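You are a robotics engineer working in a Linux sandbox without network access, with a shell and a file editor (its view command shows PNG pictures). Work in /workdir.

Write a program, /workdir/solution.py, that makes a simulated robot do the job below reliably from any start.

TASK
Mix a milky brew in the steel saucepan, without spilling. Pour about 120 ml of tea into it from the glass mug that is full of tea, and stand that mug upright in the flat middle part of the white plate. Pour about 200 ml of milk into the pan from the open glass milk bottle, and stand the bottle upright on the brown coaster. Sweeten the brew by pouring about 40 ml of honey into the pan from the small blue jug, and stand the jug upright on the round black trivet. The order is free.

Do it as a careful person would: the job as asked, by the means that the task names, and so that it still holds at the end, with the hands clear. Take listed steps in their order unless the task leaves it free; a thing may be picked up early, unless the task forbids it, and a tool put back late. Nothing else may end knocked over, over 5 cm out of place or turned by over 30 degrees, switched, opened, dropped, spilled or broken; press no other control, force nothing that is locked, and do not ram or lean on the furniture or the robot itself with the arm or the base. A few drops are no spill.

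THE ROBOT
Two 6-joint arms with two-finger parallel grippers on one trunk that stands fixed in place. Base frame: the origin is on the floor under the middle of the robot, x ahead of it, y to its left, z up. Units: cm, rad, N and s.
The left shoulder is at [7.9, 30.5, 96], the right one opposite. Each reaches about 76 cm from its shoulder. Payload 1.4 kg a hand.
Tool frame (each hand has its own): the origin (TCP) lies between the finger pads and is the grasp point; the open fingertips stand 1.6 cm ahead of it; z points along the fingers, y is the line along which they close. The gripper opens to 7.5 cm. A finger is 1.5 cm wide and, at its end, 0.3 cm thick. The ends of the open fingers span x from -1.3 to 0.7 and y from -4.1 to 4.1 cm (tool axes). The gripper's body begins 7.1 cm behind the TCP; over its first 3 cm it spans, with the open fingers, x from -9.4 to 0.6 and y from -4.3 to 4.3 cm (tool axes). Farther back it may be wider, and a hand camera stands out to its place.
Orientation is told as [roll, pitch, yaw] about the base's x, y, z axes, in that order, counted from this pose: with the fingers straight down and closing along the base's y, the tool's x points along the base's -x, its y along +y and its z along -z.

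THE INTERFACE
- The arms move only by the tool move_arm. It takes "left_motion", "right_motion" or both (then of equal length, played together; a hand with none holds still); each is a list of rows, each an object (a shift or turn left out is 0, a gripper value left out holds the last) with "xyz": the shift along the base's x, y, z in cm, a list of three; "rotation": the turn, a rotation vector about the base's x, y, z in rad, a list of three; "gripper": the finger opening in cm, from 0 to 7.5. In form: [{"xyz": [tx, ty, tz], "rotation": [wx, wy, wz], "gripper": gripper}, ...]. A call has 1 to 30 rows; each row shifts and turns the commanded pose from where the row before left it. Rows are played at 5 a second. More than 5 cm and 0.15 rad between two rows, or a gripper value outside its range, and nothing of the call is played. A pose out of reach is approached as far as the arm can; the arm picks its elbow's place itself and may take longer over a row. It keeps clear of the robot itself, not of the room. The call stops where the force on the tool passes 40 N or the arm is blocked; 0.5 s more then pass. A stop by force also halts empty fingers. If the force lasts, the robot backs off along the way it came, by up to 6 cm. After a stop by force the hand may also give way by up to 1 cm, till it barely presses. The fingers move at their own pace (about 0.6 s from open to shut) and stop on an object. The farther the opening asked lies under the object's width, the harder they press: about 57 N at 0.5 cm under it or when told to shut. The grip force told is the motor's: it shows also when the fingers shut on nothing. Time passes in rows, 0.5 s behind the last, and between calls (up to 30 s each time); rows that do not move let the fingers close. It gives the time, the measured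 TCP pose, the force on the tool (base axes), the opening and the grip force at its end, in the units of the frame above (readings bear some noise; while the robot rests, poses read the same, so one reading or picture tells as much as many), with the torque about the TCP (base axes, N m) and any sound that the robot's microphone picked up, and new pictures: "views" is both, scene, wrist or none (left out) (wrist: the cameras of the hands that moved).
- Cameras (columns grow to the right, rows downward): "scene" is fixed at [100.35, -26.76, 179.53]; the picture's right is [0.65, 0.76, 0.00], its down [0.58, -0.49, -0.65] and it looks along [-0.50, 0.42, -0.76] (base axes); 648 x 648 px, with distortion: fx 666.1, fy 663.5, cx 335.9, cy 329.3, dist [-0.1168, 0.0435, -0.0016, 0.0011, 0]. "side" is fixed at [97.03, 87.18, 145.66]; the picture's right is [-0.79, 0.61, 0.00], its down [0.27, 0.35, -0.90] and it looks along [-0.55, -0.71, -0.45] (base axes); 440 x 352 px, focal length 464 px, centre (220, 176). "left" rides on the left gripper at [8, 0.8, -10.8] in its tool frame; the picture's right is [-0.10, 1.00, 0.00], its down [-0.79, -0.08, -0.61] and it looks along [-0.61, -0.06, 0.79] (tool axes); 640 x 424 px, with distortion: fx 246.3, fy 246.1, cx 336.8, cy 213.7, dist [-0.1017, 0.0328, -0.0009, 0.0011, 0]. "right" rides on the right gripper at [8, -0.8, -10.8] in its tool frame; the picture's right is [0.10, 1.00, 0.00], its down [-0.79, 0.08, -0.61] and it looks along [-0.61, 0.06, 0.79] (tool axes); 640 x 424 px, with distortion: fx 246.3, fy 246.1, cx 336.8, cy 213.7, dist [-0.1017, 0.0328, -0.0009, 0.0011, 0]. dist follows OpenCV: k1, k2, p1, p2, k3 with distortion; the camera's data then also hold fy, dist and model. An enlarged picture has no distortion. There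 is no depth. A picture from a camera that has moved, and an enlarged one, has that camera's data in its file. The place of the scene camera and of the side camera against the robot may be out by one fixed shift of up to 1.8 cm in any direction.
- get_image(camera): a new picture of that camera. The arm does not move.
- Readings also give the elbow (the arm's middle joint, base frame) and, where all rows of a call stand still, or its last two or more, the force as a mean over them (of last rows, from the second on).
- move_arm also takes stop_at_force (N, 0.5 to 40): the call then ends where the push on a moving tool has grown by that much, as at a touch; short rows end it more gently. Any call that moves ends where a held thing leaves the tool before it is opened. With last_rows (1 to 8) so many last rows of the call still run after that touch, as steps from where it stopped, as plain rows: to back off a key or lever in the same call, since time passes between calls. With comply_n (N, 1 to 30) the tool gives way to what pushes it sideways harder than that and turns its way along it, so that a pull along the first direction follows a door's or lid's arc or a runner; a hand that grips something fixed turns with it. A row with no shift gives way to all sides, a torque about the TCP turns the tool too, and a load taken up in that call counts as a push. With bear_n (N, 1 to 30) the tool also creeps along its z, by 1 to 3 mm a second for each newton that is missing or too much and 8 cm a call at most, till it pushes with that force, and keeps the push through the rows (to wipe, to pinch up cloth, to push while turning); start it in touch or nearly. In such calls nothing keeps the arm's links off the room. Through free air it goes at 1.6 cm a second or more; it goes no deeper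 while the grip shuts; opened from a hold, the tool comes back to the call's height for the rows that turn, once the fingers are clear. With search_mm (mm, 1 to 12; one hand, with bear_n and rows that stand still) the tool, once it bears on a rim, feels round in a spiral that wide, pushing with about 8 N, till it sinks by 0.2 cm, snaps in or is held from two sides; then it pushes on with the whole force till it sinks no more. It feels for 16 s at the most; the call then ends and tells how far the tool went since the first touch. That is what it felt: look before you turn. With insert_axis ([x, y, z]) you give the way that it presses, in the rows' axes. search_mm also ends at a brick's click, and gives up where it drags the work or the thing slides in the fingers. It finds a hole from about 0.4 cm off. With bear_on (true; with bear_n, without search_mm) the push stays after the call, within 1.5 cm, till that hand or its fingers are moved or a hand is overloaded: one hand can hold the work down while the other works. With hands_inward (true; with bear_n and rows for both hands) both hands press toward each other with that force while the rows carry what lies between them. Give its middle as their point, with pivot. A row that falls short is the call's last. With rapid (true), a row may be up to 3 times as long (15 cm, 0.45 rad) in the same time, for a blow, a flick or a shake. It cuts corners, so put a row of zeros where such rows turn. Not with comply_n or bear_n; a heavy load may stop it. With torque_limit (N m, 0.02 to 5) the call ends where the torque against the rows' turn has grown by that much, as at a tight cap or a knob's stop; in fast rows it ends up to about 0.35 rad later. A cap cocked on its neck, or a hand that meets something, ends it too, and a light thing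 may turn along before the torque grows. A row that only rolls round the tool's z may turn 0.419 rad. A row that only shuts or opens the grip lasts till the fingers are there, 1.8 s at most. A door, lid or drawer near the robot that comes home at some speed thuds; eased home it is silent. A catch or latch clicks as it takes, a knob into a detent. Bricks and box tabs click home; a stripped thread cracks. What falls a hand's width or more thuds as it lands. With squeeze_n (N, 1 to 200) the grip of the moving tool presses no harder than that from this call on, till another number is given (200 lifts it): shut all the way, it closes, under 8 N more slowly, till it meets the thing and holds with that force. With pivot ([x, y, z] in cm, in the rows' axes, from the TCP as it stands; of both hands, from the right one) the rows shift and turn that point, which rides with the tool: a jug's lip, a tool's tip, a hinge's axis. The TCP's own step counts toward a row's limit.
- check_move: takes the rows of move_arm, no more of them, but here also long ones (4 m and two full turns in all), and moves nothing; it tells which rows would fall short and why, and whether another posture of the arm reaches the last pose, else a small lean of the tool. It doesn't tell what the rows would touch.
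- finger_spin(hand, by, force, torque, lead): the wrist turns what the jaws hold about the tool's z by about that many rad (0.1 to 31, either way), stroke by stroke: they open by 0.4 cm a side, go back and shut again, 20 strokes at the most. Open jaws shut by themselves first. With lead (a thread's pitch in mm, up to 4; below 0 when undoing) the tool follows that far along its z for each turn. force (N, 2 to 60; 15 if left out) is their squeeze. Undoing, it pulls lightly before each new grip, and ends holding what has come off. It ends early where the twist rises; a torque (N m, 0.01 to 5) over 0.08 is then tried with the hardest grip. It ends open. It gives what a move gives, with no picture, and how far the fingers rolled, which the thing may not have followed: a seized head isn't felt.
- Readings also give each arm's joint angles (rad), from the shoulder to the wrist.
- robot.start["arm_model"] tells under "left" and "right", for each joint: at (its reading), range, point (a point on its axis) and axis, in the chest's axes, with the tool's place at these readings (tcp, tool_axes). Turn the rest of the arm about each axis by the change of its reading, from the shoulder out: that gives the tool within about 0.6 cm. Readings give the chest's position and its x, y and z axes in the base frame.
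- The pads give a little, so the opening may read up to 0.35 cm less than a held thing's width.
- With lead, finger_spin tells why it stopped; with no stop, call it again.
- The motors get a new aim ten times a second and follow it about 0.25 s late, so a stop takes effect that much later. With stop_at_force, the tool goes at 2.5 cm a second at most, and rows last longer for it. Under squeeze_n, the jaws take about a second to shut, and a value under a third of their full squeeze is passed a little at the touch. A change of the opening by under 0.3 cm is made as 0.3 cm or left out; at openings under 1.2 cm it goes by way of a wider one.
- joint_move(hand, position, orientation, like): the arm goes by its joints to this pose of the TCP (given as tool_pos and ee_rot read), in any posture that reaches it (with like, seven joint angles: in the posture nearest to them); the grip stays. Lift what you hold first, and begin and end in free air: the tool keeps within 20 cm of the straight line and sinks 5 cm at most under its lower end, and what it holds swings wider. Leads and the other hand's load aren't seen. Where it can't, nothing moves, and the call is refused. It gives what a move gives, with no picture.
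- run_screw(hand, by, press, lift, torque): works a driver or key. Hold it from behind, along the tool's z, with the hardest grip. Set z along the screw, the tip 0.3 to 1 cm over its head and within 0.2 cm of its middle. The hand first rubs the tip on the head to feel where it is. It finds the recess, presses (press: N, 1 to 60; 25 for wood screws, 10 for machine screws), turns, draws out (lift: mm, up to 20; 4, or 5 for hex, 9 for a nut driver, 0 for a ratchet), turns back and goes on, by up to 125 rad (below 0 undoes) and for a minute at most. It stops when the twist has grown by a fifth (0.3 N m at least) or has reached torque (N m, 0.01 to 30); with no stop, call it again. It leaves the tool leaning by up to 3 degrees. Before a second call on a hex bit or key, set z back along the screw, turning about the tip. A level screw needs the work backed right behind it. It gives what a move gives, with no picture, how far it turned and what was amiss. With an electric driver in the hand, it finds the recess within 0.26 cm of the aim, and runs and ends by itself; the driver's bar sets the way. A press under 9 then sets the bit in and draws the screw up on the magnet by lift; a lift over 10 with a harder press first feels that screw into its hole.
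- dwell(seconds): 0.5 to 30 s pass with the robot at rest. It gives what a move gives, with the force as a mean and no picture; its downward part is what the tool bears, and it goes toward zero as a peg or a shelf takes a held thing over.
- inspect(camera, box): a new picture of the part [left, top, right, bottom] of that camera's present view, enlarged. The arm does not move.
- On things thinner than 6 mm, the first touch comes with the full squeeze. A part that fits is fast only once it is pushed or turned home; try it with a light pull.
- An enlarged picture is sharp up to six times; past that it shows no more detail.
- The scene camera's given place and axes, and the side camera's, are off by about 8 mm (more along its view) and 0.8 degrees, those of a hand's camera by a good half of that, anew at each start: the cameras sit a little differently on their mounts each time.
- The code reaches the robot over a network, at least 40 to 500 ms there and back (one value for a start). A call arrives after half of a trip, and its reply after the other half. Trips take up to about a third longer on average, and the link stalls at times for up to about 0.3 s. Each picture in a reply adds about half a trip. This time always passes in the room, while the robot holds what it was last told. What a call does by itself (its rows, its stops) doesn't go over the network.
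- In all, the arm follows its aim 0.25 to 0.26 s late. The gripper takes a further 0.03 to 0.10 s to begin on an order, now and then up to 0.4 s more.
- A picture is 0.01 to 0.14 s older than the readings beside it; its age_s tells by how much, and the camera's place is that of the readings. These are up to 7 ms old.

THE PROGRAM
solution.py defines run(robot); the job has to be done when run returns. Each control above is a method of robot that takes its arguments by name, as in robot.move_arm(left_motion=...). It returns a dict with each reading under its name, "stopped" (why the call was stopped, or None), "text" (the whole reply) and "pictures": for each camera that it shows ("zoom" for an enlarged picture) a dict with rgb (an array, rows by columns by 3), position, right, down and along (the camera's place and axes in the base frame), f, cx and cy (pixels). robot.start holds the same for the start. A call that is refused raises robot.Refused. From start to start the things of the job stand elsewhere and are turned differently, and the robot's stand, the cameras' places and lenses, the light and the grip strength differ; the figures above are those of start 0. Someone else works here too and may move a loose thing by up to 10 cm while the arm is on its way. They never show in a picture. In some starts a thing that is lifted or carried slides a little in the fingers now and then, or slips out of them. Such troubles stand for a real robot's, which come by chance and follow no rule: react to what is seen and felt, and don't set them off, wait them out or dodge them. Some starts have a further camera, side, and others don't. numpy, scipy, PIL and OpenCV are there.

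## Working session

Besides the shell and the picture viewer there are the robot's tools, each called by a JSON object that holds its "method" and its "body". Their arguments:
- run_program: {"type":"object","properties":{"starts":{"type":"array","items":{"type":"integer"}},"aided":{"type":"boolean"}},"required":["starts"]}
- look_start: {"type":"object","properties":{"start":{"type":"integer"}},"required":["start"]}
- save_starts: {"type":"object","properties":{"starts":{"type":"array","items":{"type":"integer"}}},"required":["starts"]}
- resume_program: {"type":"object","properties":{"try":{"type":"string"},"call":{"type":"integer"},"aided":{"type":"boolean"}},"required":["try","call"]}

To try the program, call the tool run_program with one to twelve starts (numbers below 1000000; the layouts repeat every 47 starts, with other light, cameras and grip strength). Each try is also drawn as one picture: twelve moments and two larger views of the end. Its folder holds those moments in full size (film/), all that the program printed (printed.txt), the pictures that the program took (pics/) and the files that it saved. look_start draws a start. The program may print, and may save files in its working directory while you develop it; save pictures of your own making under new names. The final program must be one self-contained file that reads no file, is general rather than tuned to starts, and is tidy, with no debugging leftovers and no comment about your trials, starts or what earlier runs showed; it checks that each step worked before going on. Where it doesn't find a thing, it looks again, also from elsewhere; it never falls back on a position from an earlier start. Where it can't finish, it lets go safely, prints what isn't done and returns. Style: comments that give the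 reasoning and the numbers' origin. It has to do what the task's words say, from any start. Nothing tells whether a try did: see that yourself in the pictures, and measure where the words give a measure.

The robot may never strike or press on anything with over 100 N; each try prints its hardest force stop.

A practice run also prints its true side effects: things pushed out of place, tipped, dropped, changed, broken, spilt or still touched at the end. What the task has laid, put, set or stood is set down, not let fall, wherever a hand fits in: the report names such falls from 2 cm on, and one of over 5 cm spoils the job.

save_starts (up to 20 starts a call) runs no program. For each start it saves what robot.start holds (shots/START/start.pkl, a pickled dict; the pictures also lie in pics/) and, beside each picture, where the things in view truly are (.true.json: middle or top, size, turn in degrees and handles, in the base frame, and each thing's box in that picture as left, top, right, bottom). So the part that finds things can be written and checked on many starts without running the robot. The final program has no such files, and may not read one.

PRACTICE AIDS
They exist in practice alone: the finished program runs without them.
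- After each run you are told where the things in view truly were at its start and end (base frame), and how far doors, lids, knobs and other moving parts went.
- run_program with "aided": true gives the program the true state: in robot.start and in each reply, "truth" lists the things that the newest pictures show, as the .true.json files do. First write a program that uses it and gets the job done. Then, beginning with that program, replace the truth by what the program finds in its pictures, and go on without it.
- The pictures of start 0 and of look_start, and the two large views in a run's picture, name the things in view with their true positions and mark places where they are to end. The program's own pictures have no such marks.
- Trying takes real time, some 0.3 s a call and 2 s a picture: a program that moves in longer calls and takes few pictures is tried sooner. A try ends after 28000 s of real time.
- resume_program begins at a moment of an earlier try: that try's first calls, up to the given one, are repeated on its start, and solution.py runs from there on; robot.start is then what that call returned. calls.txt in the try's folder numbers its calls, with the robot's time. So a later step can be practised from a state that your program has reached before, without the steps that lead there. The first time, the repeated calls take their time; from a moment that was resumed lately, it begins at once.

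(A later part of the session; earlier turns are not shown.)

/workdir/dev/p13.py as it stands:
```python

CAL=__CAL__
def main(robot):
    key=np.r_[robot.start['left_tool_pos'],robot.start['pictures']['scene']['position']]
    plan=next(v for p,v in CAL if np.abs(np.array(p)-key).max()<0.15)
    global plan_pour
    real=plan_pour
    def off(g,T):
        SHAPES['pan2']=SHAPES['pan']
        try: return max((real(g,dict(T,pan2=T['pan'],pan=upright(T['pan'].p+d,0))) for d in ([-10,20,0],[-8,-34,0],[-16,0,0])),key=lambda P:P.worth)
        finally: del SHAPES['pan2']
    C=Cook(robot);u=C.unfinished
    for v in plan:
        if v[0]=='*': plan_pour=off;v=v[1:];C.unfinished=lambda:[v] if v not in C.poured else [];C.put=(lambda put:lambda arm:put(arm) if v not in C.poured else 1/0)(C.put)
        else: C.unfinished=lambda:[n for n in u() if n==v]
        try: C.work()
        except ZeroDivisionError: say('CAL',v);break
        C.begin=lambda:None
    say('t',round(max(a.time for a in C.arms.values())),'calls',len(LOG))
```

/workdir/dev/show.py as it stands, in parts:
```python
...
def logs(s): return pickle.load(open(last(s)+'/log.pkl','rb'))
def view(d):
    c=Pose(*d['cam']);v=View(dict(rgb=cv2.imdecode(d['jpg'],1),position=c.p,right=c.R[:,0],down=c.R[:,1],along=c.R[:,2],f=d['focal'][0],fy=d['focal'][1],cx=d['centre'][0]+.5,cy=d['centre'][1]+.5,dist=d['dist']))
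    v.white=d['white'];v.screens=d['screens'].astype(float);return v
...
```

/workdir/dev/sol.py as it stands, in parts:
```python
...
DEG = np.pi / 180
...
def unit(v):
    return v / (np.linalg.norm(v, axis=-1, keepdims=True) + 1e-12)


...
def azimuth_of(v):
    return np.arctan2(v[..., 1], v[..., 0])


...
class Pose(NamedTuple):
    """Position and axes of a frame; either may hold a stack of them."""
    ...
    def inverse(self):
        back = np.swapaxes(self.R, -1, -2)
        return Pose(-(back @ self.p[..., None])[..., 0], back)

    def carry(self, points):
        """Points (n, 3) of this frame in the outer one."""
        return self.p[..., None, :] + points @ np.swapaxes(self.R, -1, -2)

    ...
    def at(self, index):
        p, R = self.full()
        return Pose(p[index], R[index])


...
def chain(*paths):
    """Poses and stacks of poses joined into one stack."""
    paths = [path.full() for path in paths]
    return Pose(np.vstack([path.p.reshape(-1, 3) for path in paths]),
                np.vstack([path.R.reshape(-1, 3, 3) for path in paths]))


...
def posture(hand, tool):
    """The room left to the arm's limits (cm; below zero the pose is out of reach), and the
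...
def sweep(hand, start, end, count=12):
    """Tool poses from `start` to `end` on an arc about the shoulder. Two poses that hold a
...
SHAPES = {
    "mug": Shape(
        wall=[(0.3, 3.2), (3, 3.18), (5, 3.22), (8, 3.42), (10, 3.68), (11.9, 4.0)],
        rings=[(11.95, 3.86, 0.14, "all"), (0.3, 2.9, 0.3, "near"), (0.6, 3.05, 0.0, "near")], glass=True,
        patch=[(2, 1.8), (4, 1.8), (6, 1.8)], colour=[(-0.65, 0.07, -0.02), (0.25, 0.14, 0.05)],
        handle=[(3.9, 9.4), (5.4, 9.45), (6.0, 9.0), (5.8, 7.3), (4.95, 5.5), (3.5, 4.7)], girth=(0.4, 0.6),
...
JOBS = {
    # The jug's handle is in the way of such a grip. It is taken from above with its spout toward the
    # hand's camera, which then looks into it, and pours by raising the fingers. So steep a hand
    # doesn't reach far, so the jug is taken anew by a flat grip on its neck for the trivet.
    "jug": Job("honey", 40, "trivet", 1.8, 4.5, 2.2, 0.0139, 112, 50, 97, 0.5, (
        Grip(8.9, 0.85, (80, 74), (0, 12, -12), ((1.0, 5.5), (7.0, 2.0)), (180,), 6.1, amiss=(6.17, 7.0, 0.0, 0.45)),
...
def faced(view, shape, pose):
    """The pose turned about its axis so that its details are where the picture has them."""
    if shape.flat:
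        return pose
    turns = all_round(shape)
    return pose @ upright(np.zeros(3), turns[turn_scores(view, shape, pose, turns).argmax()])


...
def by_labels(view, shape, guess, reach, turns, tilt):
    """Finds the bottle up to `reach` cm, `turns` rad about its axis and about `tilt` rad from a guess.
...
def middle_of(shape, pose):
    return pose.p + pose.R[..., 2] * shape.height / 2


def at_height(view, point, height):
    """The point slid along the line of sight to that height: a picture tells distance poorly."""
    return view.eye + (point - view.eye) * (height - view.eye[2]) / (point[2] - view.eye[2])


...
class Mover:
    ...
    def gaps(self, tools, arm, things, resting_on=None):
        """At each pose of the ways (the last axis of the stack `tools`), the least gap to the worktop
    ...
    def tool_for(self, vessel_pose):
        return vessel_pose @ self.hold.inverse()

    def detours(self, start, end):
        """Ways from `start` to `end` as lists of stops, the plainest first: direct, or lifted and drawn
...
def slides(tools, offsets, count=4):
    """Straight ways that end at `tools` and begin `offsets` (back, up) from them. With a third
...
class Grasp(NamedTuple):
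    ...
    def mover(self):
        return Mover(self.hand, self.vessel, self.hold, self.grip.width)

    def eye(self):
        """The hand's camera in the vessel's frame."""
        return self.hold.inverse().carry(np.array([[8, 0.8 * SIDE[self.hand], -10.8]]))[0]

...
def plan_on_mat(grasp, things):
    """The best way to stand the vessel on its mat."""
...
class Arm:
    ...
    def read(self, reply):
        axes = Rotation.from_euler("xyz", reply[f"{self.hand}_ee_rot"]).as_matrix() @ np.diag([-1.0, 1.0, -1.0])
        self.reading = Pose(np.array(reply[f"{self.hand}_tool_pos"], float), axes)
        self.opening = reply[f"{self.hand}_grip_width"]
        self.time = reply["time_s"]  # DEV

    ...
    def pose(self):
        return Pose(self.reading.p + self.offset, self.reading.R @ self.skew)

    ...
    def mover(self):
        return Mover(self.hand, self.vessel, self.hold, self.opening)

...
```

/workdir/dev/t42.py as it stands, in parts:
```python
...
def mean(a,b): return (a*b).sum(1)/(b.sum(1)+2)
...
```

View /workdir/runs/030_start30/film.png

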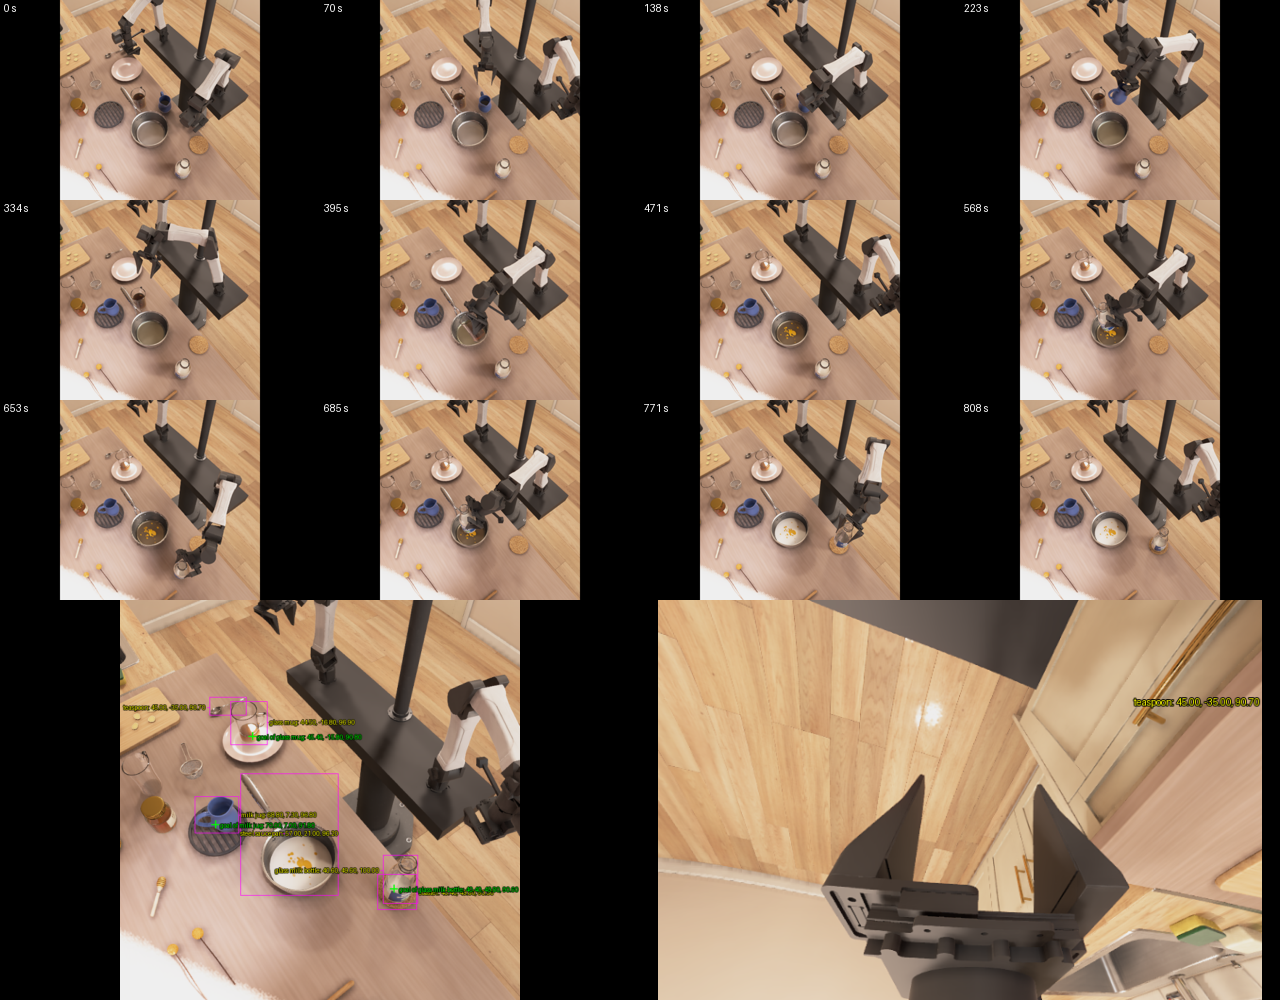

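```bash
cd /workdir/dev; cat t22.py | head -60; echo ------; cat t29.py | head -50; cat mkcal.py
```

```text
from sol import *
from t4 import tm as truth
import sys,time,builtins
np.set_printoptions(precision=1,suppress=True,linewidth=200)
import sol
sol.print=lambda *a,**k:None
def rt(m,a,b,T):
    legs,safe=m.route(a,b,T);return m.dev
def sim(s):
    C=Cook.__new__(Cook);C.things=T=dict(truth(s));C.first_places=dict(T);C.poured=set();C.failures=[];out=[];t0=time.time();worst=9
    for _ in range(10):
        e=C.choose()
        if e is None: break
        g=e.grasp;n=g.vessel;h=g.hand;m=g.mover();st=best_stand(g,T[n],T,[JOBS[n].mat]);goal=m.tool_for(st.pose)
        rooms=[rt(Mover(h),lookout(h),slides(goal,st.way).at(0),T)]
        at=slides(goal,st.lift).at(0);del T[n]
        if e.pours:
            P=plan_pour(g,T);to=m.tool_for(P.vessel_at(P.tilts[0]));rooms.append(rt(m,at,to,T));at=to;C.poured.add(n)
        st=plan_on_mat(g,T) if e.rest_at is None else best_stand(g,e.rest_at,T);goal=m.tool_for(st.pose)
        rooms.append(rt(m,at,slides(goal,st.lift).at(0),T));T[n]=st.pose
        rooms.append(rt(Mover(h),slides(goal,st.way).at(0),lookout(h),T))
        out.append(f"{n[0]}{h[0].upper()}{'p' if e.pours else ''}{'' if e.rest_at is None else '>'} {e.tightest():.1f}"+''.join(f' {i}{r}' for i,r in enumerate(rooms) if r[0]>0.6))
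    print(s,' | '.join(out),C.unfinished() or '',f'{time.time()-t0:.0f}s',flush=True)
for s in eval(sys.argv[1]): sim(s)
------
from sol import *
from t4 import tm as truth
import sys,time,sol
sol.print=lambda *a,**k:None
def sim(s,H):
    job=JOBS['bottle'];JOBS['bottle']=job._replace(grips=(job.grips[0]._replace(height=H,drop=10.8-H),))
    C=Cook.__new__(Cook);C.things=T=dict(truth(s));C.first_places=dict(T);C.poured={'jug','mug'};C.failures=[];out=[]
    for n in('jug','mug'): T[n]=upright(T[JOBS[n].mat].p+JOBS[n].seat*UP,np.pi)
    for _ in range(4):
        e=C.choose()
        if e is None: break
        g=e.grasp;n=g.vessel;h=g.hand;a=best_stand(g,T[n],T,[JOBS[n].mat]).worth;del T[n];p=9
        if e.pours: p=plan_pour(g,T).worth;C.poured.add(n)
        st=plan_on_mat(g,T) if e.rest_at is None else best_stand(g,e.rest_at,T);T[n]=st.pose
        out.append(f"{h[0].upper()}{'p' if e.pours else ''}{'' if e.rest_at is None else '>'}{np.degrees(np.arcsin(-g.hold.R[2,2])):.0f} {a:.1f} {p:.1f} {st.worth:.1f}")
    return ' | '.join(out)+str(C.unfinished() or '')
for s in eval(sys.argv[1]): print(s,'  ##  '.join(sim(s,H) for H in eval(sys.argv[2])),flush=True)
import pickle,sys,numpy as np
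plan=eval(sys.argv[1]);out=[]
for s,v in plan.items():
    st=pickle.load(open(f'/workdir/shots/{s}/start.pkl','rb'));out.append((np.r_[st['left_tool_pos'],st['pictures']['scene']['position']].round(2).tolist(),v))
open('p13x.py','w').write(open('p13.py').read().replace('__CAL__',repr(out)))
```

```bash
cd /workdir/dev; cat > t52.py <<'EOF'
from show import *
import sol
sol.print=lambda *a,**k:None
def things_of(run):
    L,V=logs(run);d=[d for d in V if d['tag']=='resect'][-1];return {n:Pose(*p) for n,p in d['things'].items()},L,V
for run,hand,rest in [('030_start33','left',[41.74,30.23,90]),('030_start18','right',[45.05,18.92,90])]:
    T,L,V=things_of(run)
    d=[d for d in V if d['tag']=='hold'][-1] if run.endswith('33') else [d for d in V if d['tag']=='hold' and d['call']<330][-1]
    tool,load=Pose(*d['tool']),Pose(*d['pose']);hold=tool.inverse()@load
    print(run,{n:p.p[:2] for n,p in T.items()},'tool',tool.p,'az',azimuth_of(tool.R[:,2])/DEG,'pitch',np.arcsin(-tool.R[2,2])/DEG)
    del T['jug']
    g=Grasp(hand,'jug',JOBS['jug'].grips[2],hold);st=plan_on_mat(g,T);m=g.mover();end=slides(m.tool_for(st.pose),st.lift).at(0)
    print(st.worth,st.pose.p,st.lift,'end',end.p,azimuth_of(end.R[:,2])/DEG)
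    res=[]
    for stops in m.detours(tool,end):
        legs=[sweep(hand,a,b,8+int(np.linalg.norm(b.p-a.p)/2)) for a,b in zip(stops,stops[1:])];path=chain(*legs)
        room,arm=posture(hand,path);gaps=m.gaps(path,arm,T);i=gaps.argmin()
        who={n:round(float(m.gaps(path.at([i]),arm[[i]],{n:T[n]})[0]),1) for n in T}
        print([s.p for s in stops[1:-1]],'gap %.1f at %d/%d'%(gaps.min(),i,len(gaps)),path.p[i],min(who,key=who.get),'room %.1f'%room.min(),room.argmin(),'ends',gaps[[0,-1]],room[[0,-1]])
EOF
python3 t52.py | cut -c1-220 | sed 's/array//g' | head -70
```

```text
030_start33 {'trivet': ([70.99,  6.96]), 'plate': ([ 46.28, -13.98]), 'pan': ([58.04, 30.35]), 'jug': ([41.55, 29.91]), 'coaster': ([42.  , 63.55]), 'mug': ([52.83, 11.58])} tool [ 37.38  30
-0.7546117809344436 [66.84  5.23 91.8 ] (0.0, 4.0) end [ 66.46   5.29 104.21] 4.507451727402562
[] gap -2.4 at 10/27 [ 50.4   24.26 102.7 ] pan room 0.8 26 ends [3.   1.12] [9.28 0.82]
[([ 37.38,  30.23, 105.75]), ([ 66.46,   5.29, 105.75])] gap -1.3 at 19/45 [ 49.17  25.07 105.76] pan room -0.3 37 ends [3.   1.12] [9.28 0.82]
[([ 37.38,  30.23, 109.75]), ([ 66.46,   5.29, 109.75])] gap 0.9 at 30/49 [ 59.41  16.11 109.76] pan room -3.3 38 ends [3.   1.12] [9.28 0.82]
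[([ 34.38,  30.21, 105.75]), ([ 63.68,   6.43, 105.75])] gap -1.0 at 22/45 [ 50.42  22.59 105.76] pan room 0.8 44 ends [3.   1.12] [9.28 0.82]
[([ 37.38,  30.23, 112.75]), ([ 66.46,   5.29, 112.75])] gap 1.1 at 51/52 [ 66.46   5.29 104.21] pan room -5.8 39 ends [3.   1.12] [9.28 0.82]
[([ 34.38,  30.21, 109.75]), ([ 63.68,   6.43, 109.75])] gap -0.1 at 30/49 [ 57.25  16.07 109.76] mug room 0.4 37 ends [3.   1.12] [9.28 0.82]
[([ 33.  ,  30.2 , 105.75]), ([ 60.9 ,   7.56, 105.75])] gap -2.0 at 29/46 [ 56.53  14.6  105.76] mug room 0.8 45 ends [3.   1.12] [9.28 0.82]
[([ 37.38,  30.23, 115.75]), ([ 66.46,   5.29, 115.75])] gap 1.1 at 54/55 [ 66.46   5.29 104.21] pan room -8.4 41 ends [3.   1.12] [9.28 0.82]
[([ 34.38,  30.21, 112.75]), ([ 63.68,   6.43, 112.75])] gap 1.1 at 50/51 [ 66.46   5.29 104.21] pan room -2.2 38 ends [3.   1.12] [9.28 0.82]
[([ 33.  ,  30.2 , 109.75]), ([ 60.9 ,   7.56, 109.75])] gap -0.8 at 30/49 [ 55.54  15.87 109.76] mug room 0.8 48 ends [3.   1.12] [9.28 0.82]
[([ 34.38,  30.21, 115.75]), ([ 63.68,   6.43, 115.75])] gap 1.1 at 53/54 [ 66.46   5.29 104.21] pan room -4.9 40 ends [3.   1.12] [9.28 0.82]
[([ 33.  ,  30.2 , 105.75]), ([ 57.2 ,   9.07, 105.75])] gap -2.8 at 29/47 [ 54.19  14.54 105.75] mug room 0.8 46 ends [3.   1.12] [9.28 0.82]
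[([ 37.38,  30.23, 120.75]), ([ 66.46,   5.29, 120.75])] gap 1.1 at 59/60 [ 66.46   5.29 104.21] pan room -13.1 43 ends [3.   1.12] [9.28 0.82]
[([ 33.  ,  30.2 , 112.75]), ([ 60.9 ,   7.56, 112.75])] gap 1.1 at 50/51 [ 66.46   5.29 104.21] pan room 0.8 50 ends [3.   1.12] [9.28 0.82]
[([ 33.  ,  30.2 , 109.75]), ([ 57.2 ,   9.07, 109.75])] gap -0.8 at 29/49 [ 52.45  17.03 109.76] mug room 0.8 48 ends [3.   1.12] [9.28 0.82]
[([ 33.  ,  30.2 , 115.75]), ([ 60.9 ,   7.56, 115.75])] gap 1.1 at 53/54 [ 66.46   5.29 104.21] pan room -1.5 39 ends [3.   1.12] [9.28 0.82]
[([ 34.38,  30.21, 120.75]), ([ 63.68,   6.43, 120.75])] gap 1.1 at 58/59 [ 66.46   5.29 104.21] pan room -9.8 42 ends [3.   1.12] [9.28 0.82]
[([ 37.38,  30.23, 126.75]), ([ 66.46,   5.29, 126.75])] gap 1.1 at 65/66 [ 66.46   5.29 104.21] pan room -19.3 47 ends [3.   1.12] [9.28 0.82]
[([ 33.  ,  30.2 , 112.75]), ([ 57.2 ,   9.07, 112.75])] gap 0.3 at 41/51 [ 60.02   7.86 110.12] pan room 0.8 50 ends [3.   1.12] [9.28 0.82]
[([ 33.  ,  30.2 , 105.75]), ([ 52.57,  10.97, 105.75])] gap -3.1 at 34/46 [ 55.5    9.66 105.42] mug room 0.8 45 ends [3.   1.12] [9.28 0.82]
[([ 33.  ,  30.2 , 120.75]), ([ 60.9 ,   7.56, 120.75])] gap 1.1 at 57/58 [ 66.46   5.29 104.21] pan room -6.7 41 ends [3.   1.12] [9.28 0.82]
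[([ 33.  ,  30.2 , 115.75]), ([ 57.2 ,   9.07, 115.75])] gap 1.1 at 52/54 [ 65.79   5.55 105.04] mug room 0.8 53 ends [3.   1.12] [9.28 0.82]
[([ 34.38,  30.21, 126.75]), ([ 63.68,   6.43, 126.75])] gap 1.1 at 64/65 [ 66.46   5.29 104.21] pan room -16.2 45 ends [3.   1.12] [9.28 0.82]
[([ 33.  ,  30.2 , 109.75]), ([ 52.57,  10.97, 109.75])] gap -1.9 at 36/48 [ 55.5    9.66 108.56] mug room 0.8 47 ends [3.   1.12] [9.28 0.82]
[([ 33.  ,  30.2 , 112.75]), ([ 52.57,  10.97, 112.75])] gap -0.6 at 39/50 [ 57.14   8.95 109.91] mug room 0.8 49 ends [3.   1.12] [9.28 0.82]
[([ 33.  ,  30.2 , 120.75]), ([ 57.2 ,   9.07, 120.75])] gap 1.1 at 57/58 [ 66.46   5.29 104.21] pan room -2.6 41 ends [3.   1.12] [9.28 0.82]
[([ 33.  ,  30.2 , 126.75]), ([ 60.9 ,   7.56, 126.75])] gap 1.1 at 63/64 [ 66.46   5.29 104.21] pan room -13.2 44 ends [3.   1.12] [9.28 0.82]
[([ 33.  ,  30.2 , 115.75]), ([ 52.57,  10.97, 115.75])] gap -0.1 at 44/53 [ 59.45   7.99 109.98] pan room 0.8 52 ends [3.   1.12] [9.28 0.82]
[([ 33.  ,  30.2 , 126.75]), ([ 57.2 ,   9.07, 126.75])] gap 1.1 at 63/64 [ 66.46   5.29 104.21] pan room -9.5 44 ends [3.   1.12] [9.28 0.82]
[([ 33.  ,  30.2 , 120.75]), ([ 52.57,  10.97, 120.75])] gap 1.1 at 56/57 [ 66.46   5.29 104.21] pan room 0.8 56 ends [3.   1.12] [9.28 0.82]
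[([ 33.  ,  30.2 , 126.75]), ([ 52.57,  10.97, 126.75])] gap 1.1 at 61/62 [ 66.46   5.29 104.21] pan room -5.2 41 ends [3.   1.12] [9.28 0.82]
030_start18 {'trivet': ([73.52, -2.98]), 'plate': ([ 49.81, -22.3 ]), 'pan': ([60.99, 19.12]), 'jug': ([45.05, 18.92]), 'bottle': ([59.06, 37.49]), 'coaster': ([45.93, 46.99]), 'mug': (
1.0204398020838377 [72.49 -5.47 91.8 ] (4.0, 3.5) end [ 68.48  -7.9  103.99] 31.199010768229602
[] gap -2.6 at 8/25 [ 54.57  12.02 103.67] pan room 3.3 0 ends [3.  2.8] [3.25 6.03]
[([ 45.04,  18.32, 107.45]), ([ 68.48,  -7.9 , 107.45])] gap -1.0 at 22/44 [ 58.86   7.86 107.49] mug room 0.6 9 ends [3.  2.8] [3.25 6.03]
[([ 45.04,  18.32, 111.45]), ([ 68.48,  -7.9 , 111.45])] gap 0.9 at 26/48 [ 60.83   5.56 111.49] mug room -2.4 11 ends [3.  2.8] [3.25 6.03]
[([ 43.15,  15.99, 107.45]), ([ 65.65,  -8.9 , 107.45])] gap -2.0 at 23/44 [ 57.91   4.43 107.49] mug room 3.3 0 ends [3.  2.8] [3.25 6.03]
[([ 45.04,  18.32, 114.45]), ([ 68.48,  -7.9 , 114.45])] gap 2.8 at 50/51 [ 68.48  -7.9  103.99] pan room -4.9 12 ends [3.  2.8] [3.25 6.03]
[([ 43.15,  15.99, 111.45]), ([ 65.65,  -8.9 , 111.45])] gap 0.8 at 31/48 [ 63.06  -3.21 111.47] pan room 1.2 11 ends [3.  2.8] [3.25 6.03]
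[([ 41.27,  13.66, 107.45]), ([ 62.82,  -9.9 , 107.45])] gap -3.3 at 23/45 [ 54.98   3.3  107.49] mug room 3.3 0 ends [3.  2.8] [3.25 6.03]
[([ 45.04,  18.32, 117.45]), ([ 68.48,  -7.9 , 117.45])] gap 2.8 at 53/54 [ 68.48  -7.9  103.99] pan room -7.5 14 ends [3.  2.8] [3.25 6.03]
[([ 43.15,  15.99, 114.45]), ([ 65.65,  -8.9 , 114.45])] gap 2.3 at 43/50 [ 67.06  -8.41 109.22] pan room -1.4 12 ends [3.  2.8] [3.25 6.03]
[([ 41.27,  13.66, 111.45]), ([ 62.82,  -9.9 , 111.45])] gap -0.1 at 37/47 [ 63.85  -9.55 110.09] pan room 3.3 0 ends [3.  2.8] [3.25 6.03]
[([ 43.15,  15.99, 117.45]), ([ 65.65,  -8.9 , 117.45])] gap 2.7 at 47/53 [ 67.39  -8.29 109.16] pan room -4.2 14 ends [3.  2.8] [3.25 6.03]
[([ 38.76,  10.54, 107.45]), ([ 59.05, -11.24, 107.45])] gap -2.8 at 25/48 [ 52.2    0.48 107.49] mug room 3.3 0 ends [3.  2.8] [3.25 6.03]
[([ 45.04,  18.32, 122.45]), ([ 68.48,  -7.9 , 122.45])] gap 2.8 at 58/59 [ 68.48  -7.9  103.99] pan room -12.2 16 ends [3.  2.8] [3.25 6.03]
[([ 41.27,  13.66, 114.45]), ([ 62.82,  -9.9 , 114.45])] gap 0.8 at 41/51 [ 64.56  -9.3  111.23] pan room 2.0 14 ends [3.  2.8] [3.25 6.03]
[([ 38.76,  10.54, 111.45]), ([ 59.05, -11.24, 111.45])] gap -0.6 at 42/50 [ 63.41  -9.73 108.  ] pan room 3.3 0 ends [3.  2.8] [3.25 6.03]
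[([ 41.27,  13.66, 117.45]), ([ 62.82,  -9.9 , 117.45])] gap 1.6 at 45/53 [ 65.65  -8.91 110.72] pan room -0.9 14 ends [3.  2.8] [3.25 6.03]
[([ 43.15,  15.99, 122.45]), ([ 65.65,  -8.9 , 122.45])] gap 2.8 at 57/58 [ 68.48  -7.9  103.99] pan room -9.1 16 ends [3.  2.8] [3.25 6.03]
[([ 45.04,  18.32, 128.45]), ([ 68.48,  -7.9 , 128.45])] gap 2.8 at 64/65 [ 68.48  -7.9  103.99] pan room -18.4 19 ends [3.  2.8] [3.25 6.03]
[([ 38.76,  10.54, 114.45]), ([ 59.05, -11.24, 114.45])] gap -0.1 at 42/52 [ 62.42 -10.08 110.71] pan room 3.3 0 ends [3.  2.8] [3.25 6.03]
[([ 35.61,   6.66, 107.45]), ([ 54.33, -12.91, 107.45])] gap -0.8 at 41/51 [ 59.41 -11.19 106.21] pan room 3.3 0 ends [3.  2.8] [3.25 6.03]
[([ 41.27,  13.66, 122.45]), ([ 62.82,  -9.9 , 122.45])] gap 2.2 at 52/57 [ 67.06  -8.41 108.6 ] pan room -6.0 16 ends [3.  2.8] [3.25 6.03]
[([ 38.76,  10.54, 117.45]), ([ 59.05, -11.24, 117.45])] gap 0.1 at 46/54 [ 64.09  -9.49 110.27] pan room 3.2 15 ends [3.  2.8] [3.25 6.03]
[([ 43.15,  15.99, 128.45]), ([ 65.65,  -8.9 , 128.45])] gap 2.8 at 63/64 [ 68.48  -7.9  103.99] pan room -15.4 19 ends [3.  2.8] [3.25 6.03]
[([ 35.61,   6.66, 111.45]), ([ 54.33, -12.91, 111.45])] gap -0.8 at 44/53 [ 60.96 -10.65 107.97] pan room 3.3 0 ends [3.  2.8] [3.25 6.03]
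[([ 35.61,   6.66, 114.45]), ([ 54.33, -12.91, 114.45])] gap -0.6 at 48/55 [ 63.2   -9.86 107.91] pan room 3.3 0 ends [3.  2.8] [3.25 6.03]
[([ 38.76,  10.54, 122.45]), ([ 59.05, -11.24, 122.45])] gap 1.1 at 51/58 [ 65.16  -9.11 110.5 ] pan room -2.2 17 ends [3.  2.8] [3.25 6.03]
[([ 41.27,  13.66, 128.45]), ([ 62.82,  -9.9 , 128.45])] gap 2.5 at 58/63 [ 67.29  -8.33 109.14] pan room -12.6 19 ends [3.  2.8] [3.25 6.03]
[([ 35.61,   6.66, 117.45]), ([ 54.33, -12.91, 117.45])] gap -0.8 at 48/57 [ 61.85 -10.34 110.32] pan room 3.3 0 ends [3.  2.8] [3.25 6.03]
[([ 38.76,  10.54, 128.45]), ([ 59.05, -11.24, 128.45])] gap 1.8 at 57/64 [ 65.66  -8.93 111.33] pan room -9.1 20 ends [3.  2.8] [3.25 6.03]
[([ 35.61,   6.66, 122.45]), ([ 54.33, -12.91, 122.45])] gap -0.0 at 53/60 [ 63.78  -9.64 110.14] pan room 2.1 19 ends [3.  2.8] [3.25 6.03]
[([ 35.61,   6.66, 128.45]), ([ 54.33, -12.91, 128.45])] gap 0.6 at 58/65 [ 64.46  -9.4  110.98] pan room -5.2 21 ends [3.  2.8] [3.25 6.03]
```

```bash
cd /workdir/dev; cat t46.py; python3 - <<'EOF'
import pickle
L,V=pickle.load(open('/workdir/runs/030_start18/log.pkl','rb'))
d=[d for d in V if d['tag'].startswith('load')][1]
print(d['call'],[t for t in L[d['call']-1][2]['truth'] if 'jug' in t['name'] or 'pan' in t['name'] or 'bottle' in t['name']])
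EOF
```

```text
from show import *
for r in sorted(glob.glob(f'/workdir/runs/{sys.argv[1]}*')):
    r=r.split('/')[-1];L,V=logs(r)
    def tilt(c):
        for t in L[c-1][2].get('truth') or []:
            if 'bottle' in t['name']: return t.get('tilt')
    row=[]
    for i,d in enumerate(V):
        if d['name']=='bottle' and d['tag']=='home': row.append(f"{tilt(d['call'])}");nxt=V[i+1]
        if d['name']=='bottle' and d['tag']=='hold':
            T=Pose(*d['tool']);h=T.inverse()@Pose(*d['pose']);t=h.inverse()
            row.append(f"[p{np.arcsin(-T.R[2,2])/DEG:.0f} in{np.arcsin(-t.R[2,2])/DEG:.0f} s{t.p@-unit(t.R[:,2]*[1,1,0]):.1f} h{t.p[2]:.1f} T{tilt(d['call'])} m{np.arccos(d['pose'][1][2,2])/DEG:.0f}]")
    print(r[4:],*row[:9],'...',*row[-2:])
128 [{'name': 'steel saucepan', 'centre': [62.0, 11.0, 96.2], 'size': [37.2, 18.8, 12.4], 'yaw': -90.0, 'tilt': 0, 'foot_top_z': [90.0, 102.4], 'handles': [[62.0, 0.0, 100.8]]}, {'name': 'glass milk bottle', 'centre': [59.9, 39.3, 99.4], 'size': [7.2, 7.2, 18.8], 'yaw': 17.0, 'tilt': 0, 'foot_top_z': [90.0, 108.8]}, {'name': 'milk jug', 'centre': [66.2, 17.5, 105.3], 'size': [11.5, 7.5, 10.0], 'yaw': -17.0, 'tilt': 42, 'foot_top_z': [97.6, 113.0], 'handles': [[69.1, 16.6, 109.9]]}]
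```

```bash
cd /workdir/dev; cat > t53.py <<'EOF'
from show import *
import re
NM={'glass mug':'mug','steel saucepan':'pan','glass milk bottle':'bottle','milk jug':'jug','white plate':'plate','coaster':'coaster','trivet':'trivet'}
OFF={'mug':[1.2,0,6.05],'jug':[1.85,0,5],'bottle':[0,0,9.4]}
def level_shift(view,seen,expected,sh=2.,sv=.7,so=.3):
    ray=unit(expected-view.eye);A=np.eye(3)-np.outer(ray,ray);S=np.diag([sh,sh,sv])**2
    return S@np.linalg.solve(A@S@A+so**2*np.eye(3),A@(seen-expected))
rows=[]
for r in sorted(glob.glob('/workdir/runs/029*')+glob.glob('/workdir/runs/030*')):
    r=r.split('/')[-1];L,V=logs(r);txt=open(f'/workdir/runs/{r}/out.txt').read()
    maperr={m[0]:np.array(m[1].split(),float) for m in re.findall(r'^map (\w+) \[(.*?)\]',txt,re.M)}
    for i,d in enumerate(V):
        if not d['tag'].startswith('load'): continue
        n=d['name'];T={NM.get(t['name']):t for t in L[d['call']-1][2].get('truth') or []}
        if n not in T: continue
        v=view(d);sh=SHAPES[n];load=Pose(*d['load']);found=Pose(*d['pose']);sure=d['sure'];s2=0
        if n=='bottle':
            f2,s2=by_labels(v,sh,faced(v,sh,found) if 0 else load,2.5,10*DEG,0.04)
        else: f2=found
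        tr=np.array(T[n]['centre']);near=min((k for k in ('pan','plate','coaster','trivet') if k in T and k in maperr),key=lambda k:np.hypot(*(np.array(T[k].get('centre',T[k].get('top')))[:2]+[0,9.2*(k=='pan')]-tr[:2])),default=None)
        if near is None: continue
        e0=load.carry(np.array([OFF[n]]))[0]-tr-maperr[near]
        m=middle_of(sh,load);a=at_height(v,middle_of(sh,found),m[2])-m;b=level_shift(v,middle_of(sh,f2),m)
        rows.append((r,i,d['tag'],n,near,e0,e0+a,e0+b,sure,s2,T[n]['tilt']))
pickle.dump(rows,open('/tmp/t53.pkl','wb'))
for cam in('load scene','load side'):
    for n in OFF:
        for overpan in (0,1):
            X=[x for x in rows if x[2]==cam and x[3]==n and (x[4]=='pan')==overpan]
            if X: print(cam,n,'pan' if overpan else 'mat',len(X),*['rms %.2f max %.1f |'%(np.sqrt(np.mean([x[k][:2]@x[k][:2] for x in X])),max(np.hypot(*x[k][:2]) for x in X)) for k in (5,6,7)],'z before',np.mean([x[5][2] for x in X]).round(2),np.std([x[5][2] for x in X]).round(2),'after',np.std([x[7][2] for x in X]).round(2))
for x in rows:
    if max(np.hypot(*x[6][:2]),np.hypot(*x[7][:2]))>1.3: print(*x[:8],round(x[8],2),round(x[9],2),x[10])
print('bottle sure',sorted((round(x[8],2),round(x[9],2)) for x in rows if x[3]=='bottle'))
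EOF
time python3 t53.py
```

```text
load scene mug mat 10 rms 30.41 max 43.5 | rms 30.71 max 43.6 | rms 30.69 max 43.5 | z before 3.24 2.12 after 2.11
load scene mug pan 7 rms 0.85 max 1.4 | rms 0.61 max 1.1 | rms 0.57 max 0.9 | z before 0.2 0.39 after 0.39
load scene jug mat 7 rms 1.25 max 2.3 | rms 0.74 max 1.5 | rms 0.77 max 1.6 | z before 0.03 0.34 after 0.34
load scene jug pan 32 rms 1.07 max 2.7 | rms 0.76 max 2.3 | rms 0.65 max 1.9 | z before 0.37 0.6 after 0.5
load scene bottle mat 11 rms 1.56 max 2.9 | rms 1.85 max 4.3 | rms 0.78 max 1.4 | z before -0.1 0.22 after 0.2
load scene bottle pan 7 rms 0.80 max 1.1 | rms 0.89 max 1.5 | rms 0.56 max 1.0 | z before -0.12 0.18 after 0.18
load side mug mat 6 rms 24.18 max 35.8 | rms 23.66 max 35.7 | rms 23.69 max 35.8 | z before 2.4 2.24 after 2.3
load side mug pan 4 rms 0.78 max 1.3 | rms 1.37 max 2.1 | rms 0.67 max 0.9 | z before 0.09 0.31 after 0.18
load side jug mat 5 rms 1.03 max 1.5 | rms 1.39 max 2.4 | rms 0.66 max 1.2 | z before 0.28 0.19 after 0.15
load side jug pan 9 rms 0.95 max 1.8 | rms 0.66 max 1.2 | rms 0.48 max 0.9 | z before 0.06 0.13 after 0.16
load side bottle mat 6 rms 1.72 max 2.9 | rms 2.43 max 4.9 | rms 1.17 max 2.0 | z before -0.08 0.16 after 0.27
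load side bottle pan 6 rms 1.27 max 2.1 | rms 1.55 max 2.9 | rms 0.96 max 2.1 | z before -0.03 0.19 after 0.15
030_start18 41 load scene jug pan [0.47 0.86 2.37] [ 0.14 -2.28  2.37] [ 0.07 -1.88  1.99] 0.76 0 42
030_start18 60 load scene jug pan [0.68 1.08 1.98] [ 0.07 -1.94  1.98] [ 0.01 -1.53  1.63] 0.74 0 44
030_start28 72 load scene mug trivet [-32.14  29.39   3.46] [-31.59  29.98   3.46] [-31.61  29.91   3.52] 0.84 0 0
030_start28 96 load scene mug trivet [-31.92  14.47   4.88] [-31.91  15.93   4.88] [-31.92  15.87   4.98] 0.79 0 0
030_start30 77 load scene mug trivet [-34.86   5.05   4.68] [-34.14   7.67   4.68] [-34.24   7.37   4.4 ] 0.77 0 0
030_start30 120 load scene bottle pan [-0.56  0.09 -0.34] [ 0.33 -1.29 -0.34] [ 0.15  0.61 -0.39] 0.6 0.55 6
030_start31 66 load side jug trivet [ 1.23 -0.7   0.35] [ 0.62 -1.25  0.35] [ 0.64 -0.98  0.25] 0.94 0 12
030_start31 91 load side mug trivet [-32.04   6.48   4.52] [-31.52   5.52   4.52] [-31.6    5.9    4.36] 0.62 0 0
030_start31 119 load side bottle coaster [-0.12  1.23 -0.3 ] [-1.08  4.77 -0.3 ] [-0.31  1.33 -0.24] 0.47 0.58 6
030_start32 25 load side jug coaster [-0.19 -0.1   0.05] [ 0.12 -1.38  0.05] [ 0.   -0.43 -0.14] 1.03 0 1
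030_start32 73 load side jug trivet [-0.03  0.3   0.61] [-0.64 -2.27  0.61] [-0.51 -0.43  0.23] 1.06 0 4
030_start32 118 load side mug trivet [-35.68   3.48   4.58] [-35.61   3.11   4.58] [-35.63   3.35   4.52] 0.67 0 0
030_start32 131 load scene bottle pan [-0.01  0.8   0.09] [0.52 1.43 0.09] [-0.25  0.42  0.04] 0.52 0.67 4
030_start32 132 load side bottle pan [-0.01  0.8   0.09] [-0.38 -1.67  0.09] [-0.42  0.45 -0.21] 0.79 0.46 4
030_start32 143 load scene bottle coaster [-0.2  -2.23 -0.11] [ 0.96 -4.19 -0.11] [-0.5  -0.06  0.08] 0.17 0.21 4
030_start32 144 load side bottle coaster [-0.2  -2.23 -0.11] [-0.11 -0.83 -0.11] [ 0.02 -1.96  0.06] 0.53 0.52 4
030_start32 160 load scene bottle coaster [-0.81 -0.19 -0.15] [ 0.24  1.32 -0.15] [-0.33  0.18 -0.09] 0.34 0.52 2
030_start32 161 load side bottle coaster [-0.81 -0.19 -0.15] [-0.67  3.19 -0.15] [-0.24 -0.19 -0.19] 0.5 0.46 2
030_start36 70 load side mug plate [-0.66 -0.27  0.4 ] [ 0.58 -1.4   0.4 ] [ 0.17 -0.81  0.14] 0.96 0 1
030_start36 101 load side mug trivet [-33.61   4.85   4.78] [-31.76   6.66   4.78] [-31.76   6.62   4.8 ] 0.7 0 0
030_start36 115 load side bottle pan [-0.44 -0.5   0.23] [-1.08  2.74  0.23] [ 0.02 -0.44  0.19] 0.59 0.35 1
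030_start36 125 load scene bottle coaster [-0.71  2.82 -0.01] [-2.42  3.06 -0.01] [-0.17  0.   -0.18] 0.25 0.37 3
030_start36 126 load side bottle coaster [-0.71  2.82 -0.01] [ 0.29 -0.25 -0.01] [-0.39  1.34 -0.67] 0.52 0.44 3
030_start38 91 load scene mug trivet [-33.37   1.94   4.6 ] [-33.75   2.13   4.6 ] [-33.74   2.09   4.58] 0.88 0 0
030_start38 115 load scene bottle coaster [-0.22  1.39 -0.24] [-0.28  0.34 -0.24] [-0.22  1.39 -0.24] 0.63 0.0 4
030_start39 94 load scene mug trivet [-36.02   6.37   4.78] [-35.29   7.97   4.78] [-35.29   7.93   4.87] 0.65 0 0
030_start40 116 load side mug pan [0.13 0.53 0.31] [ 0.01 -2.05  0.31] [-0.01 -0.1  -0.05] 0.75 0 3
030_start40 125 load scene mug trivet [-34.6    6.42   4.92] [-34.69   9.9    4.92] [-34.75   9.42   4.54] 0.79 0 0
030_start41 115 load scene jug trivet [ 2.19 -0.56 -0.46] [ 1.39 -0.65 -0.46] [ 1.46 -0.69 -0.52] 0.89 0 1
030_start41 152 load side bottle pan [ 1.4  -1.59  0.03] [ 0.74 -0.31  0.03] [ 1.4  -1.59  0.03] 0.9 0.0 2
030_start42 90 load side mug pan [0.34 0.52 0.49] [ 0.86 -1.35  0.49] [ 0.57 -0.6   0.18] 0.8 0 1
030_start42 105 load scene mug trivet [-31.55  13.79   4.86] [-32.05  15.99   4.86] [-32.08  15.82   5.05] 0.89 0 0
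bottle sure [(np.float64(0.17), np.float64(0.21)), (0.25, np.float64(0.37)), (np.float64(0.34), np.float64(0.52)), (np.float64(0.43), np.float64(0.78)), (np.float64(0.47), np.float64(0.58)), (np.float64(0.5), np.float64(0.46)), (np.float64(0.52), np.float64(0.44)), (0.52, np.float64(0.67)), (np.float64(0.52), np.float64(0.71)), (np.float64(0.53), np.float64(0.52)), (np.float64(0.55), np.float64(0.55)), (np.float64(0.59), np.float64(0.35)), (np.float64(0.6), np.float64(0.55)), (np.float64(0.61), 0.0), (np.float64(0.63), 0.0), (np.float64(0.65), np.float64(0.63)), (np.float64(0.68), np.float64(0.63)), (np.float64(0.69), np.float64(0.84)), (np.float64(0.7), np.float64(0.66)), (0.71, np.float64(0.52)), (np.float64(0.72), 0.0), (np.float64(0.74), np.float64(0.83)), (0.78, np.float64(0.92)), (np.float64(0.79), np.float64(0.46)), (np.float64(0.8), np.float64(0.55)), (np.float64(0.81), np.float64(0.7)), (np.float64(0.85), np.float64(0.7)), (np.float64(0.9), 0.0), (np.float64(0.9), np.float64(0.39)), (np.float64(0.94), np.float64(0.43))]
real	0m18.737s
user	0m17.888s
sys	0m1.083s
```

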